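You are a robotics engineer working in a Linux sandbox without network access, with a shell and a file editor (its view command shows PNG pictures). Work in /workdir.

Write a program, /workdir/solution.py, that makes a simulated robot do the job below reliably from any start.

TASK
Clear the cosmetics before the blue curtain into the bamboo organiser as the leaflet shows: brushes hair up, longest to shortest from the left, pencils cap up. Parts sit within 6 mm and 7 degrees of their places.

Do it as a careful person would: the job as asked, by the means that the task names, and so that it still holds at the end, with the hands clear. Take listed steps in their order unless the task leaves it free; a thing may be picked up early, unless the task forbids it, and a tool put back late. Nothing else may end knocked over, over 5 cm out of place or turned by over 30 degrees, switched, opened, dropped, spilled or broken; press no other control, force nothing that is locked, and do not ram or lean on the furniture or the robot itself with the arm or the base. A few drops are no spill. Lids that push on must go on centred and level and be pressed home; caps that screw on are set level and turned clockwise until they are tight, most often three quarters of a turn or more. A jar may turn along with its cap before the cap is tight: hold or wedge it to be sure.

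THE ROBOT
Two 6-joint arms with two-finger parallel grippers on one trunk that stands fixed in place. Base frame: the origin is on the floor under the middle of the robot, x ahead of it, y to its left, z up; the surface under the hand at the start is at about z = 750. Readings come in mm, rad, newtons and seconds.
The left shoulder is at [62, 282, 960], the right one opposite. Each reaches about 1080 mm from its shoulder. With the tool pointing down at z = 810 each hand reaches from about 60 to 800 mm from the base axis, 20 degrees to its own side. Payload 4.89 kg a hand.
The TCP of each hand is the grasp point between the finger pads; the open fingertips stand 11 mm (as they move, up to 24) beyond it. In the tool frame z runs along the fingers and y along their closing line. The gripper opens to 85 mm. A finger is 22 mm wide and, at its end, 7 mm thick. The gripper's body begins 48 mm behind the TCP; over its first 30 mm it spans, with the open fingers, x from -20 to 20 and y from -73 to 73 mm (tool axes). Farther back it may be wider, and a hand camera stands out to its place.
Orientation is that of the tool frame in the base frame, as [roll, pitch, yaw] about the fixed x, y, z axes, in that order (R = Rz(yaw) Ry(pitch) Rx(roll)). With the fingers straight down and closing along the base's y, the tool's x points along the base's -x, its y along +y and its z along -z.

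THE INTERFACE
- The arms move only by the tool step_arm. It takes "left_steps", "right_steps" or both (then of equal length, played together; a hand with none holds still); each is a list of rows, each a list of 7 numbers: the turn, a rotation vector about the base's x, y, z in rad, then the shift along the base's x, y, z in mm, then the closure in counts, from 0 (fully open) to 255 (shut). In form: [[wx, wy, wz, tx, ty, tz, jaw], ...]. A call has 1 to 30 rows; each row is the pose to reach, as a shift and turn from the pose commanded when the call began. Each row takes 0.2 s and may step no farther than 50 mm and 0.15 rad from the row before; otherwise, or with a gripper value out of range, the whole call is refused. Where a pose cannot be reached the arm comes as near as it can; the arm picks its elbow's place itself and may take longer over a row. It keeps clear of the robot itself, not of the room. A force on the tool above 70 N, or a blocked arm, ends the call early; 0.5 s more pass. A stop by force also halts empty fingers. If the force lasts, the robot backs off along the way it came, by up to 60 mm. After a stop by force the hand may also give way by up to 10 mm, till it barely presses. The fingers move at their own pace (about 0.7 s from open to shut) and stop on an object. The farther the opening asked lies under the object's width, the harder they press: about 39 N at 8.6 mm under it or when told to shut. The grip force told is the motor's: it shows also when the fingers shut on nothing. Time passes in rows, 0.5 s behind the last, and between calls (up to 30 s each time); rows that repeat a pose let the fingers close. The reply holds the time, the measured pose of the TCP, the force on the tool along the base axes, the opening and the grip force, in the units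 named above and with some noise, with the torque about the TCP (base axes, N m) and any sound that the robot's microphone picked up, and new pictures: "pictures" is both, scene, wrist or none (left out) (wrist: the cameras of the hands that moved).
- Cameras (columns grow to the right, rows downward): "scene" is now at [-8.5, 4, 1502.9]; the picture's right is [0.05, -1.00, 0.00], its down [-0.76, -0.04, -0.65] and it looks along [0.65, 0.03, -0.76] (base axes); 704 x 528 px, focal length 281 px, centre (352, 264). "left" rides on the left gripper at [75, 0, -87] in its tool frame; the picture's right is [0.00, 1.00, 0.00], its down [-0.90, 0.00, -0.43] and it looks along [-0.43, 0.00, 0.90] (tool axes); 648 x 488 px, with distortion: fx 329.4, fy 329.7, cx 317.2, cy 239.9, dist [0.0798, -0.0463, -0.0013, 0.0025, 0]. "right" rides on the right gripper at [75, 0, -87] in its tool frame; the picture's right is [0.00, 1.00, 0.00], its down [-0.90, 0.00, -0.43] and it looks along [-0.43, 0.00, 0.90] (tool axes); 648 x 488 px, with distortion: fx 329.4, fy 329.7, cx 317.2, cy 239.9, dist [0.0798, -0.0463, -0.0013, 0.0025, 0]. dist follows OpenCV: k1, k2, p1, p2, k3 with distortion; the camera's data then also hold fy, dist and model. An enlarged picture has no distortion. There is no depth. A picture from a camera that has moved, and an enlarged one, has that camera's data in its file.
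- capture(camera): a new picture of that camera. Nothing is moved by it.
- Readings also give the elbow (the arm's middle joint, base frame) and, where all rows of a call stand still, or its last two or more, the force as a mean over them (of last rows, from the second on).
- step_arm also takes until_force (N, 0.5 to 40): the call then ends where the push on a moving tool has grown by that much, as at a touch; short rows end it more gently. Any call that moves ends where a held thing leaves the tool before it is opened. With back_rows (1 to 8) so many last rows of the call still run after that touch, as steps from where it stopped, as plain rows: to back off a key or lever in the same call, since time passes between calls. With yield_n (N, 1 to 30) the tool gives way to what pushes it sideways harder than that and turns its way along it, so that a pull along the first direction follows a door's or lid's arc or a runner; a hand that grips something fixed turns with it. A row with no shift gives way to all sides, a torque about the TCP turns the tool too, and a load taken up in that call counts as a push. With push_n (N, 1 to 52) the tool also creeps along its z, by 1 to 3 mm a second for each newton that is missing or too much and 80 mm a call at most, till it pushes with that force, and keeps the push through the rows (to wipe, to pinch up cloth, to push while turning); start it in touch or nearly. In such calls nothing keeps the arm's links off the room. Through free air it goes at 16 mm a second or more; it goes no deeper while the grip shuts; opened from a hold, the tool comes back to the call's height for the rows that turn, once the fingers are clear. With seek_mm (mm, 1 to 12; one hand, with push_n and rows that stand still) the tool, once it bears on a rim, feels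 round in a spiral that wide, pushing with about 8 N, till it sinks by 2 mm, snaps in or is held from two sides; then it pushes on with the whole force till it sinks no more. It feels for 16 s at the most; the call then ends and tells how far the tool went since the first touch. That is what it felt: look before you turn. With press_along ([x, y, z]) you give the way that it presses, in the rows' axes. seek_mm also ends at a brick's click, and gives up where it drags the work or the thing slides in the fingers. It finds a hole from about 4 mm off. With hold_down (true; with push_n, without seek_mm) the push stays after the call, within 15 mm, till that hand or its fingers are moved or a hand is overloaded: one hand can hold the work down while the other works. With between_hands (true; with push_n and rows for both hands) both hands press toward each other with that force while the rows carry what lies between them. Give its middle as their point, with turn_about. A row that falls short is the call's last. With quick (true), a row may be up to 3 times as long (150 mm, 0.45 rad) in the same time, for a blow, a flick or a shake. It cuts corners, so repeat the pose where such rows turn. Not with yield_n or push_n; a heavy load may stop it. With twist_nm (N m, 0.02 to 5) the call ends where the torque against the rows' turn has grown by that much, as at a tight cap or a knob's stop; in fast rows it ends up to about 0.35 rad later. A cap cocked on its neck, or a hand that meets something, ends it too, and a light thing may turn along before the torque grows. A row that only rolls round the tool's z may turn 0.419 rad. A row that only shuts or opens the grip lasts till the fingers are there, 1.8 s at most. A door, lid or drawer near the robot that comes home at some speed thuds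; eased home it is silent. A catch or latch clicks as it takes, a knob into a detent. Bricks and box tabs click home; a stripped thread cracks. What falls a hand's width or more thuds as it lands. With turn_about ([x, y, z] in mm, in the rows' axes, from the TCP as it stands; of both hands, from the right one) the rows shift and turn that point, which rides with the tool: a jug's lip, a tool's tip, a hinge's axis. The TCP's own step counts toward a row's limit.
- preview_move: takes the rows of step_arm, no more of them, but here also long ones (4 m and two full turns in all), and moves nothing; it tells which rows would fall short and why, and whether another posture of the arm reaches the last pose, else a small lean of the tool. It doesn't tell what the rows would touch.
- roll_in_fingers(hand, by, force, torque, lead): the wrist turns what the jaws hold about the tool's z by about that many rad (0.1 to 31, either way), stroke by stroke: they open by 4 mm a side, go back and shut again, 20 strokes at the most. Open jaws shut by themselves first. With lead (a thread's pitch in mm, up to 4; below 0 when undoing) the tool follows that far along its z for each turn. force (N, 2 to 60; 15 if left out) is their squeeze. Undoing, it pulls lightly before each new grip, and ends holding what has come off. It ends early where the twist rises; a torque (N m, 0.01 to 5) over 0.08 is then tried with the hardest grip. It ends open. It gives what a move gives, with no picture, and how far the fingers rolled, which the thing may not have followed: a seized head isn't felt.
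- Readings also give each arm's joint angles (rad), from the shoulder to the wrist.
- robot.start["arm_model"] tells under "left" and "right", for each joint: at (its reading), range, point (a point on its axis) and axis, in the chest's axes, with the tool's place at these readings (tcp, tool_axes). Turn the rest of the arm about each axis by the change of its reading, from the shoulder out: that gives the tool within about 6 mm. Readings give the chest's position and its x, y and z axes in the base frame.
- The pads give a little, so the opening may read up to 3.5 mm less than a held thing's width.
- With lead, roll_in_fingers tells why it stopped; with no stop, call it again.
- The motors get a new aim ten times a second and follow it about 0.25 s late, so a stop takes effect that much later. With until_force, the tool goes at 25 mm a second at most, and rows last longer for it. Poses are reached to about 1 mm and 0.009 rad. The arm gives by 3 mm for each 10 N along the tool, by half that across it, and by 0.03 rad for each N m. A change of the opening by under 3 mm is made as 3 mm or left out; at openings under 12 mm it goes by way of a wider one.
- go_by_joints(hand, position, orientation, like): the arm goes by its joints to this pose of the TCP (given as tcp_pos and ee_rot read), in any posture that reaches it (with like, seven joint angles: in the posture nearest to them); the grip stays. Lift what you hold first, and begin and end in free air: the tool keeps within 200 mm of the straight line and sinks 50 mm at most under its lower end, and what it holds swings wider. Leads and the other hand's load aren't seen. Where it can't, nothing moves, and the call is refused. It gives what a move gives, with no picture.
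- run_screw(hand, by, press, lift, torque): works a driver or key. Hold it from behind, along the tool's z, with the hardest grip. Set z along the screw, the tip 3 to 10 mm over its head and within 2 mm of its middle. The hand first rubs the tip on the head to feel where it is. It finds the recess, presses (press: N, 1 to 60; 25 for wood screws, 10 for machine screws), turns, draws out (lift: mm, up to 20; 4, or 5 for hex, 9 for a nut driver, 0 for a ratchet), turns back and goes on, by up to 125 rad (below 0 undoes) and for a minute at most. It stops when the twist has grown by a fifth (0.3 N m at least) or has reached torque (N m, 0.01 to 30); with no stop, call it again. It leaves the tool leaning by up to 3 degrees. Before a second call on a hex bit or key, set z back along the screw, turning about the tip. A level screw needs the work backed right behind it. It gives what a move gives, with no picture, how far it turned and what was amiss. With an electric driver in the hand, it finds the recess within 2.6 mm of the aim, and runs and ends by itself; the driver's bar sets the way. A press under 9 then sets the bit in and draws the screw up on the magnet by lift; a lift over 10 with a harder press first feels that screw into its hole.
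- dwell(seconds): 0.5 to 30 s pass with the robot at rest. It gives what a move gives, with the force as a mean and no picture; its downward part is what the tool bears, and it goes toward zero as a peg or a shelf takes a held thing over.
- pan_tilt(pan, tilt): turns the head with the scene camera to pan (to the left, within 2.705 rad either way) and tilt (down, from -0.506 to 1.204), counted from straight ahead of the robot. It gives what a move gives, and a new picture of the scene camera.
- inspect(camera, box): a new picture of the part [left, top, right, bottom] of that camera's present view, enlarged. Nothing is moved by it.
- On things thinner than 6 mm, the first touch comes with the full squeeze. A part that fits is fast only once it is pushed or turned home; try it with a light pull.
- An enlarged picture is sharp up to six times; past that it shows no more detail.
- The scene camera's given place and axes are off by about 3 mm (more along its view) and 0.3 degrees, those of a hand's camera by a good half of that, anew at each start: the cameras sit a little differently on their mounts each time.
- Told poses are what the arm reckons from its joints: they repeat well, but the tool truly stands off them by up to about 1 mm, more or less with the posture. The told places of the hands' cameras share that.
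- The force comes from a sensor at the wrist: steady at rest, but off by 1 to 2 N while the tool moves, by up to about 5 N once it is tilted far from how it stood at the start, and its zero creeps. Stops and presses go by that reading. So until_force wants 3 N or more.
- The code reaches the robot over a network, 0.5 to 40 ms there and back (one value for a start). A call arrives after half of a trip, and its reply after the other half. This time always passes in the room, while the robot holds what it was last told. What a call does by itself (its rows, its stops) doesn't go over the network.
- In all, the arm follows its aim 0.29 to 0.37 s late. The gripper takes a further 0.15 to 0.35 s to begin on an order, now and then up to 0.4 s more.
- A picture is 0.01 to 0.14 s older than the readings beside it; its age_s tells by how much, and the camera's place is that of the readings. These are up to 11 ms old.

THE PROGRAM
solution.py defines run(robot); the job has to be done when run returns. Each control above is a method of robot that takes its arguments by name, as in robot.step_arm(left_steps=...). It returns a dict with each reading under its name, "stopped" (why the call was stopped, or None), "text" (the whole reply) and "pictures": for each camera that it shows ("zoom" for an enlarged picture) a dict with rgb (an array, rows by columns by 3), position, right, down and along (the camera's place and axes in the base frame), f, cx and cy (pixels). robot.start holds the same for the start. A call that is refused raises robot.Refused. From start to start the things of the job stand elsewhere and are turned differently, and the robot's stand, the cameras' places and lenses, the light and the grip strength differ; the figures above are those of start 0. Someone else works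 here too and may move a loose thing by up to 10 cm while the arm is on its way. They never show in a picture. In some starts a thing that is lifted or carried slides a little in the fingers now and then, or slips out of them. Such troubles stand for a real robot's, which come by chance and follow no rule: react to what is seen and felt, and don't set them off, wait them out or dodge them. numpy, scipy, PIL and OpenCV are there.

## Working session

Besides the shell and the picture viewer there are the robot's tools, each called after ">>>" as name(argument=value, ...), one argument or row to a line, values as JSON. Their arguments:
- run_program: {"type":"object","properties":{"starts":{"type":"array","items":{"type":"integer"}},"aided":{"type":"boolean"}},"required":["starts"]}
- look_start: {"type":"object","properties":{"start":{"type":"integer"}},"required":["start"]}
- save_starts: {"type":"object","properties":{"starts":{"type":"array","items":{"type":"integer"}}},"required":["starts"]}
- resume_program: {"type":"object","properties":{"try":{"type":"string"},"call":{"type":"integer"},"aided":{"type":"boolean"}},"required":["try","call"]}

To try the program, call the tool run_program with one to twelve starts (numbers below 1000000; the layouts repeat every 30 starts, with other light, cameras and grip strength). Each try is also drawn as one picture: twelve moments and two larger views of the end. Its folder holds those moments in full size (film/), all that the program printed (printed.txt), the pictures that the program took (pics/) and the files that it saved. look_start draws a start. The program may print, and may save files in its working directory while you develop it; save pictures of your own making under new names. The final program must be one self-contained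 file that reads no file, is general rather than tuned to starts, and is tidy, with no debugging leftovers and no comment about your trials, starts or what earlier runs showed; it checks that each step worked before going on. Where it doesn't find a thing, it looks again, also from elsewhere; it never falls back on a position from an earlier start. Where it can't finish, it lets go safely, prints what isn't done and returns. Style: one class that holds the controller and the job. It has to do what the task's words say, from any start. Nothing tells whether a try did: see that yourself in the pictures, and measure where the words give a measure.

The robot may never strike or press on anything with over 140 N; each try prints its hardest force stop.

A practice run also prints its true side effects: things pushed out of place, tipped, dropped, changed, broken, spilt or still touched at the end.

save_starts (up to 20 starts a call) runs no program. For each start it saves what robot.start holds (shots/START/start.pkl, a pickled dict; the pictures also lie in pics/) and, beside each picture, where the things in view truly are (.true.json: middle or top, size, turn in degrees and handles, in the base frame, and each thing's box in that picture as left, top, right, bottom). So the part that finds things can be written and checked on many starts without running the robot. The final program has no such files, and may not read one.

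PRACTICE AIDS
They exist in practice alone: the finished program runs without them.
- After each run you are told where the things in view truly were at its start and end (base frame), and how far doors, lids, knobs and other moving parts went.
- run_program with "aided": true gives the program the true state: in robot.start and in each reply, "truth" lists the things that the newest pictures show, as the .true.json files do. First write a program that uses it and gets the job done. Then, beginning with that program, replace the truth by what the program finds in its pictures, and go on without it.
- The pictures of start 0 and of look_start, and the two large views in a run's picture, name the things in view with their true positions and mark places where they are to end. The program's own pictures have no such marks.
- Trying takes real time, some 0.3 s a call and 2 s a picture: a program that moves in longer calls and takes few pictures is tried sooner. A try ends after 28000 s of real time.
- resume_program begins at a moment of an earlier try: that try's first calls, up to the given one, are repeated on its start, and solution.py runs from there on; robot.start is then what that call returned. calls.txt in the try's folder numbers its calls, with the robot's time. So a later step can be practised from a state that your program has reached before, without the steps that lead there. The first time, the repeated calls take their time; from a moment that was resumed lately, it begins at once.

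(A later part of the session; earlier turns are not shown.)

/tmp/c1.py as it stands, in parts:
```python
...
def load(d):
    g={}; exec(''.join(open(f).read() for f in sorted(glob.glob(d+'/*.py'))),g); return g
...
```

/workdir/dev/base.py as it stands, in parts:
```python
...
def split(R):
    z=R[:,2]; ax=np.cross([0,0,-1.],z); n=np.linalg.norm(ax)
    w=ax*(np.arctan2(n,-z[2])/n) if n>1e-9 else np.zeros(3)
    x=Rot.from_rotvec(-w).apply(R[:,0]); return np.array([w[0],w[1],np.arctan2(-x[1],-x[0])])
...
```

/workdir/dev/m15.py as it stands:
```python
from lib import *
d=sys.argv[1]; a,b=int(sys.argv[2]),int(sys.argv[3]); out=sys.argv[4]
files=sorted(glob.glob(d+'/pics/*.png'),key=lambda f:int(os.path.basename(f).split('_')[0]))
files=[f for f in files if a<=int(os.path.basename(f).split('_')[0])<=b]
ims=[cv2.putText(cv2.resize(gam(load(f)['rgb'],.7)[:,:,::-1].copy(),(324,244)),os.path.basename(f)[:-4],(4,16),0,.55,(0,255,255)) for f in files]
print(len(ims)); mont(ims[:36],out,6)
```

View /workdir/pics/s258.png

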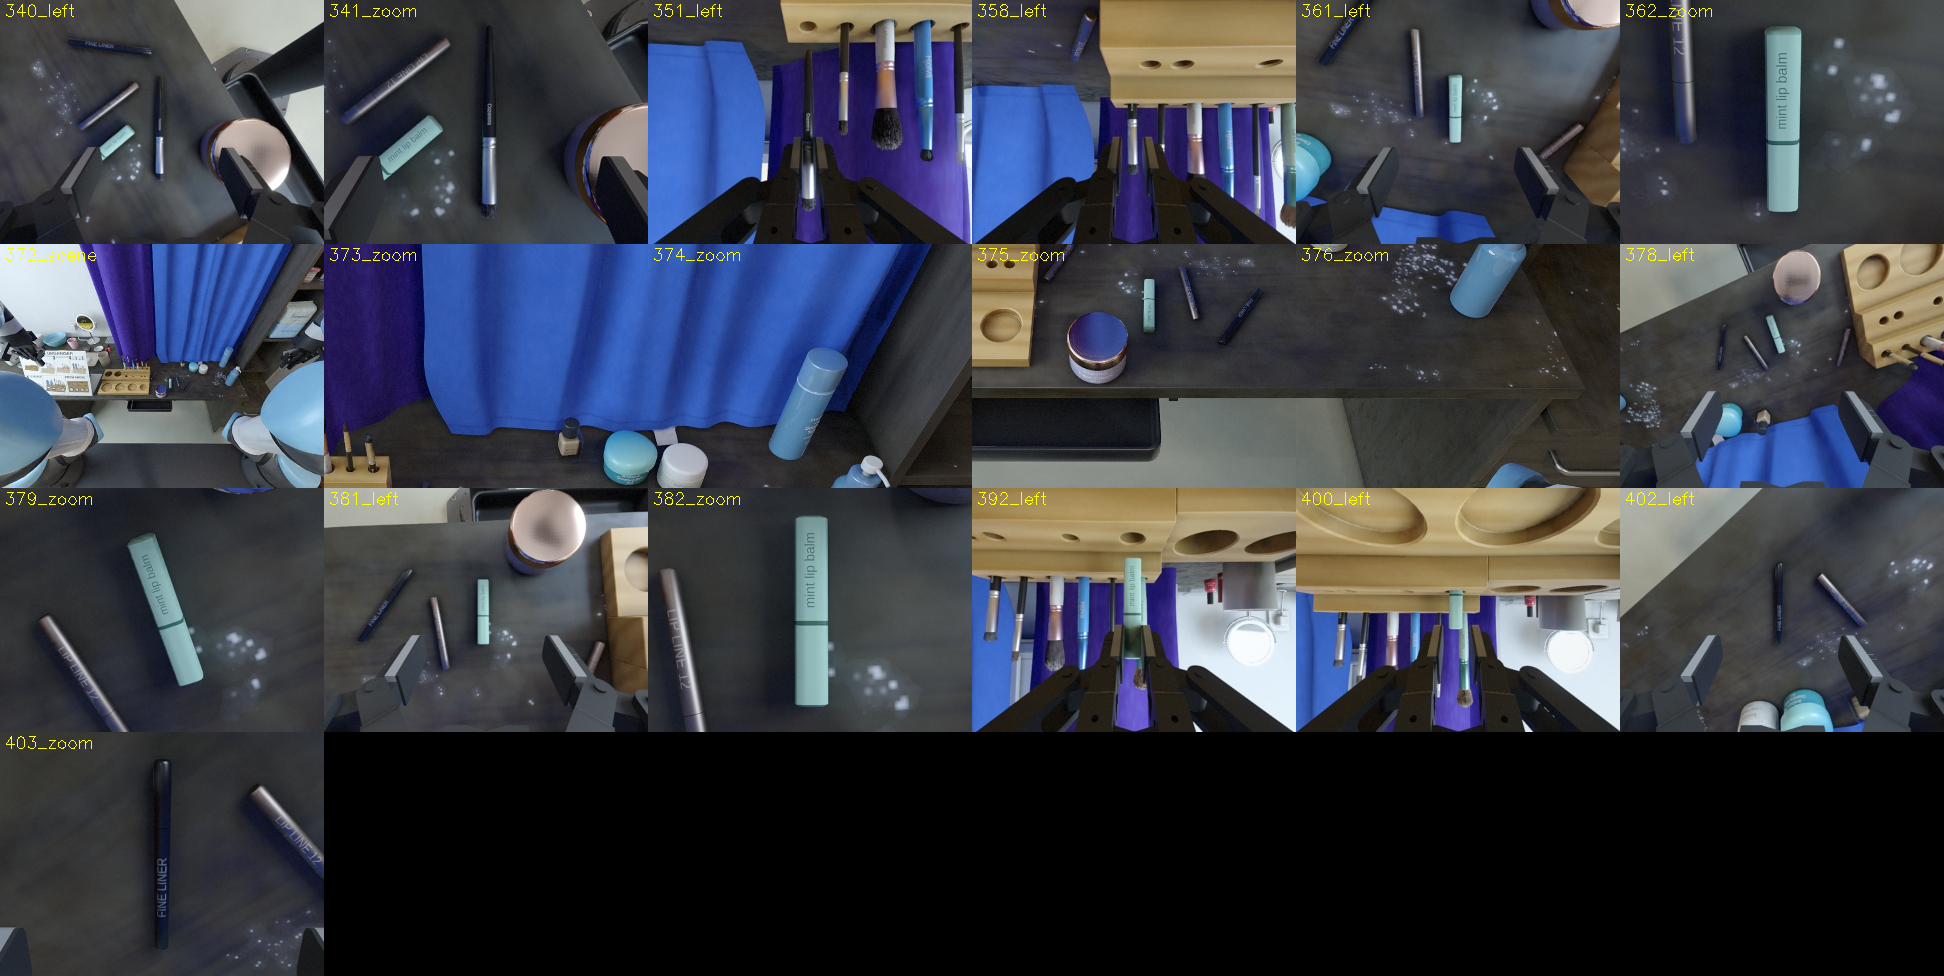

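View /workdir/pics/s261.png

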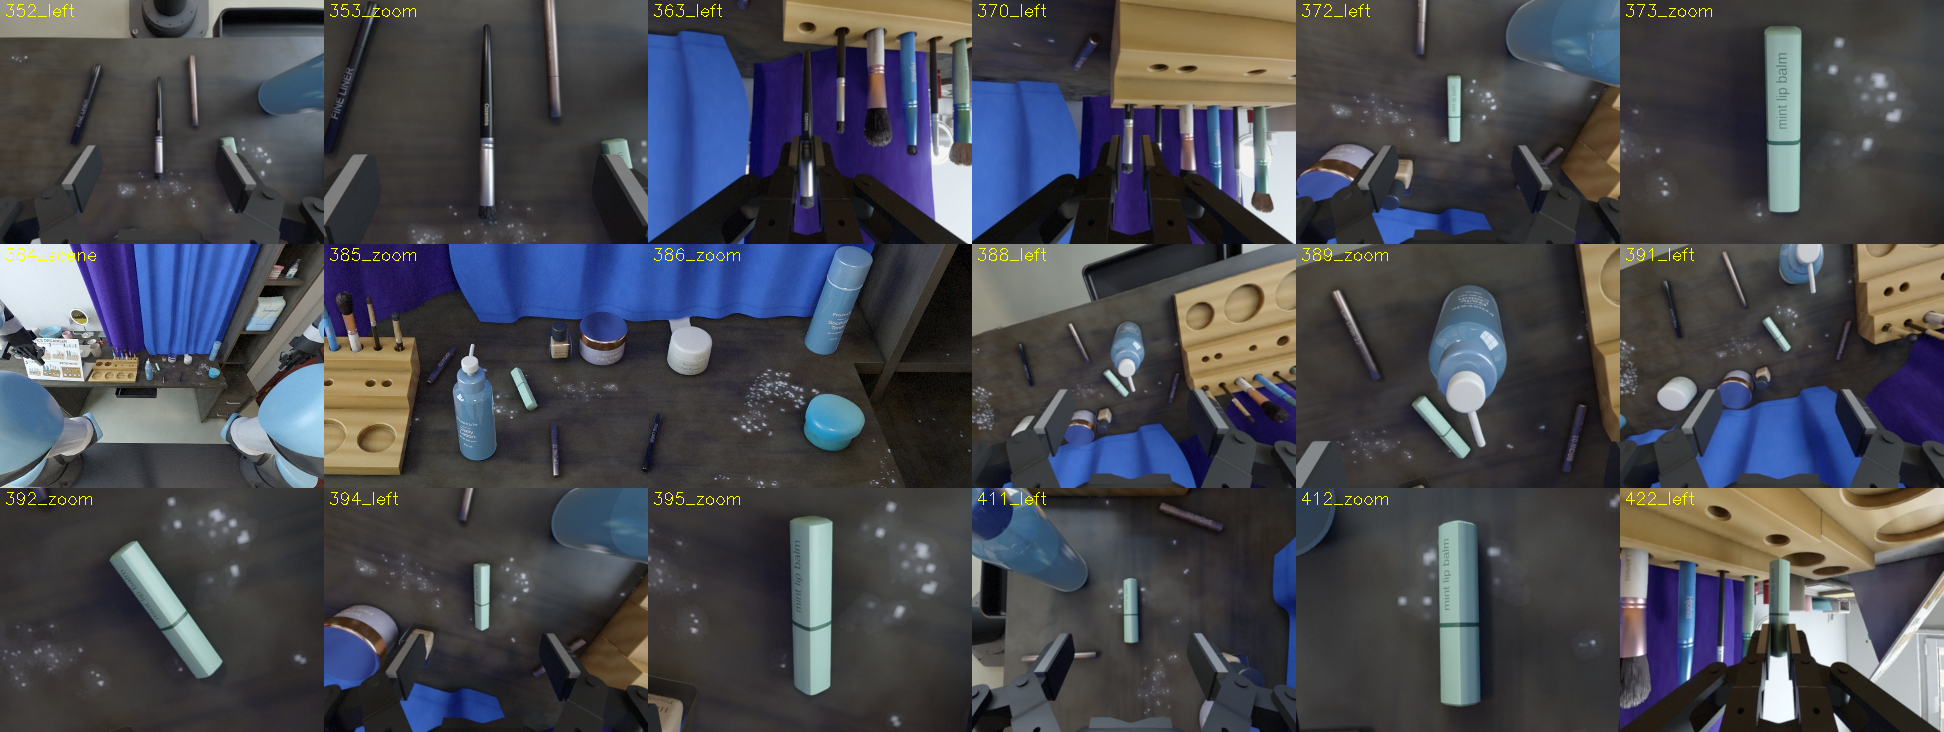

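View /workdir/pics/s263.png

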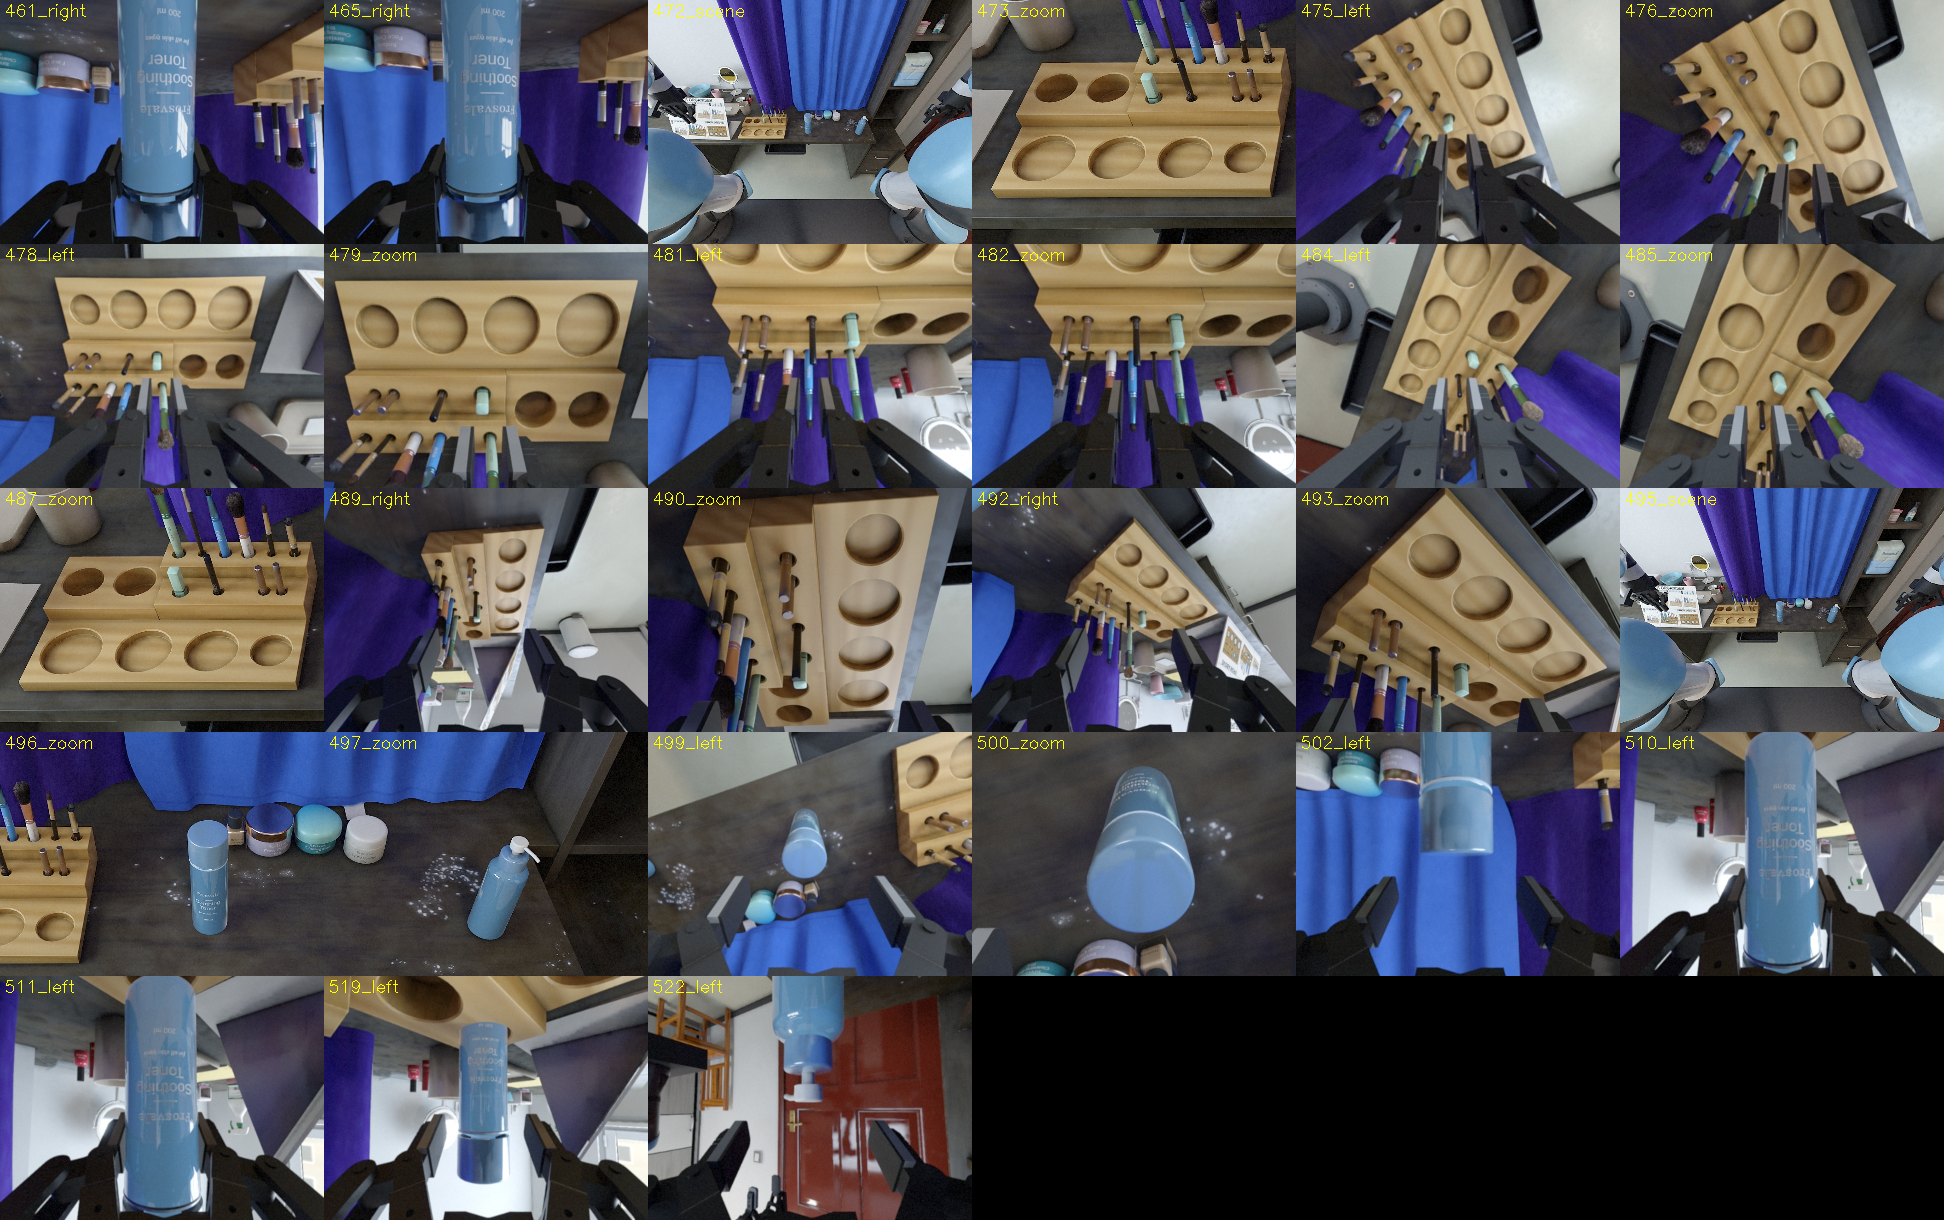

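```bash
cd /workdir; echo 258; sed -n 358,393p runs/046_start258/calls.txt | tr '\n' ';'; echo; echo 261; sed -n 369,386p runs/046_start261/calls.txt | tr '\n' ';'; echo; echo 263; sed -n 436,473p runs/046_start263/calls.txt | tr '\n' ';'; echo; python3 - <<'EOF'
import json,glob,os
for n in (461,465):
    j=json.load(open(f'/workdir/runs/046_start263/pics/{n}_right.json')); print(n,j.get('position'),j.get('along'))
EOF
python3 dev/m15.py runs/046_start263 425 470 pics/s263b.png
```

```text
258
358 630.2 s step_arm;359 630.2 s capture;360 630.2 s inspect;361 631.9 s step_arm;362 632.7 s step_arm;363 636.4 s step_arm;364 638.6 s step_arm;365 639.5 s step_arm;366 640.7 s step_arm;367 644.2 s step_arm;368 645.5 s step_arm;369 647.4 s step_arm;370 649.9 s step_arm;371 650.8 s step_arm;372 652.1 s step_arm;373 653.3 s step_arm;374 659.0 s step_arm;375 662.4 s step_arm;376 662.5 s capture;377 662.5 s inspect;378 664.1 s step_arm;379 665.0 s step_arm;380 668.7 s step_arm;381 670.8 s step_arm;382 671.6 s step_arm;383 673.1 s step_arm;384 678.5 s step_arm;385 681.5 s step_arm;386 682.8 s step_arm;387 682.8 s capture;388 684.0 s step_arm;389 687.9 s step_arm;390 690.0 s step_arm;391 693.1 s step_arm;392 694.2 s step_arm;393 695.6 s step_arm;
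261
369 665.4 s step_arm;370 667.5 s step_arm;371 668.4 s step_arm;372 669.7 s step_arm;373 675.1 s step_arm;374 678.4 s step_arm;375 679.7 s step_arm;376 679.7 s capture;377 680.7 s step_arm;378 684.6 s step_arm;379 686.6 s step_arm;380 689.8 s step_arm;381 691.1 s step_arm;382 692.6 s step_arm;383 692.6 s capture;384 698.1 s step_arm;385 703.4 s step_arm;386 704.2 s step_arm;
263
436 769.8 s inspect;437 773.7 s step_arm;438 773.7 s capture;439 773.7 s inspect;440 777.7 s step_arm;441 777.7 s inspect;442 783.1 s step_arm;443 783.1 s capture;444 783.1 s inspect;445 785.6 s step_arm;446 785.6 s capture;447 785.6 s inspect;448 791.1 s step_arm;449 791.1 s capture;450 791.1 s inspect;451 791.2 s inspect;452 795.3 s step_arm;453 795.4 s capture;454 795.4 s inspect;455 798.9 s step_arm;456 799.0 s capture;457 800.4 s step_arm;458 801.3 s step_arm;459 806.5 s step_arm;460 808.3 s step_arm;461 814.0 s step_arm;462 818.7 s step_arm;463 819.9 s step_arm;464 819.9 s capture;465 821.0 s capture;466 822.1 s step_arm;467 825.7 s step_arm;468 827.5 s step_arm;469 830.3 s step_arm;470 831.5 s step_arm;471 833.3 s step_arm;472 833.3 s capture;473 839.5 s step_arm;
461 [516.6, 23.6, 862.9] [0.981, 0.178, -0.0773]
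465 [520.6, -0.3, 851.4] [0.9808, 0.1716, 0.0927]
5
```

View /workdir/pics/s263b.png

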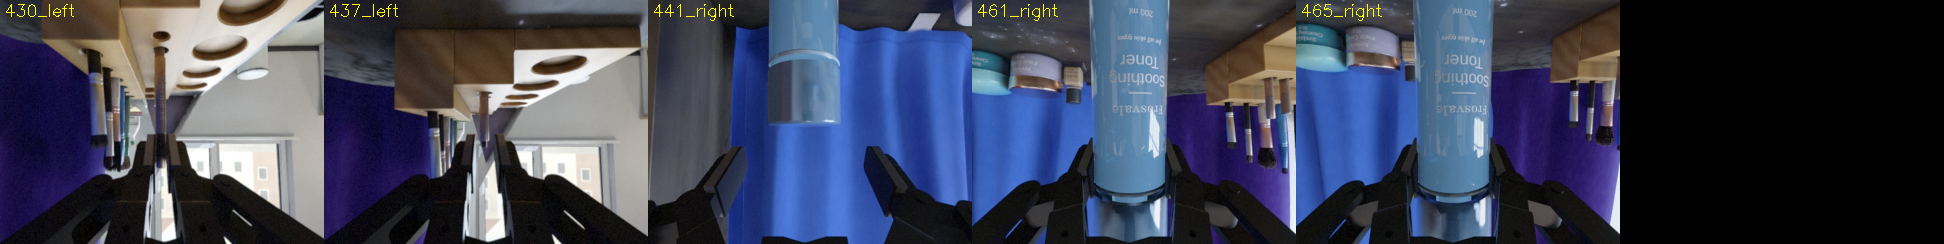

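```bash
cd /workdir; python3 - <<'EOF'
import glob,os
for s,a,b in ((258,361,372),(261,372,384),(263,441,472)):
    d=f'runs/046_start{s}'
    L=[l.split() for l in open(d+'/calls.txt') if l.split()[0].isdigit()]
    pc=[int(l[0]) for l in L if l[3] in('capture','inspect','pan_tilt')]
    files=sorted(glob.glob(d+'/pics/*.png'),key=lambda f:int(os.path.basename(f).split('_')[0]))[3:]
    m={int(os.path.basename(f).split('_')[0]):c for c,f in zip(pc,files)}
    inv={c:n for n,c in m.items()}
    print(s,len(pc),len(files))
    prev=None
    for l in L:
        c=int(l[0])
        if m[a]<=c<=m[b]:
            print('  ',c,l[3],'%.1f s'%(float(l[1])-prev), 'pic %d'%inv[c] if c in inv else '')
        prev=float(l[1])
EOF
```

```text
258 154 154
   319 capture 0.0 s pic 361
   320 inspect 0.1 s pic 362
   321 step_arm 1.6 s 
   322 step_arm 0.9 s 
   323 step_arm 3.7 s 
   324 step_arm 2.2 s 
   325 step_arm 0.9 s 
   326 step_arm 1.2 s 
   327 step_arm 1.8 s 
   328 step_arm 0.9 s 
   329 step_arm 5.3 s 
   330 capture 0.0 s pic 372
261 150 150
   328 capture 0.0 s pic 372
   329 inspect 0.1 s pic 373
   330 step_arm 1.6 s 
   331 step_arm 0.9 s 
   332 step_arm 3.7 s 
   333 step_arm 2.1 s 
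   334 step_arm 0.9 s 
   335 step_arm 1.3 s 
   336 step_arm 1.6 s 
   337 step_arm 0.9 s 
   338 step_arm 5.1 s 
   339 capture 0.0 s pic 384
263 160 160
   396 capture 0.0 s pic 441
   397 step_arm 1.5 s 
   398 step_arm 0.9 s 
   399 step_arm 5.2 s 
   400 step_arm 2.0 s 
   401 step_arm 5.6 s 
   402 step_arm 5.2 s 
   403 step_arm 1.0 s 
   404 step_arm 1.5 s 
   405 step_arm 0.8 s 
   406 step_arm 1.7 s 
   407 step_arm 1.6 s 
   408 step_arm 1.0 s 
   409 step_arm 1.7 s 
   410 step_arm 1.5 s 
   411 step_arm 1.0 s 
   412 step_arm 1.7 s 
   413 step_arm 1.4 s 
   414 step_arm 0.8 s 
   415 capture 0.0 s pic 461
   416 step_arm 1.8 s 
   417 step_arm 1.9 s 
   418 step_arm 1.4 s 
   419 capture 0.0 s pic 465
   420 step_arm 3.2 s 
   421 step_arm 2.2 s 
   422 step_arm 0.8 s 
   423 step_arm 1.4 s 
   424 step_arm 1.3 s 
   425 step_arm 4.6 s 
   426 pan_tilt 1.0 s pic 472
```

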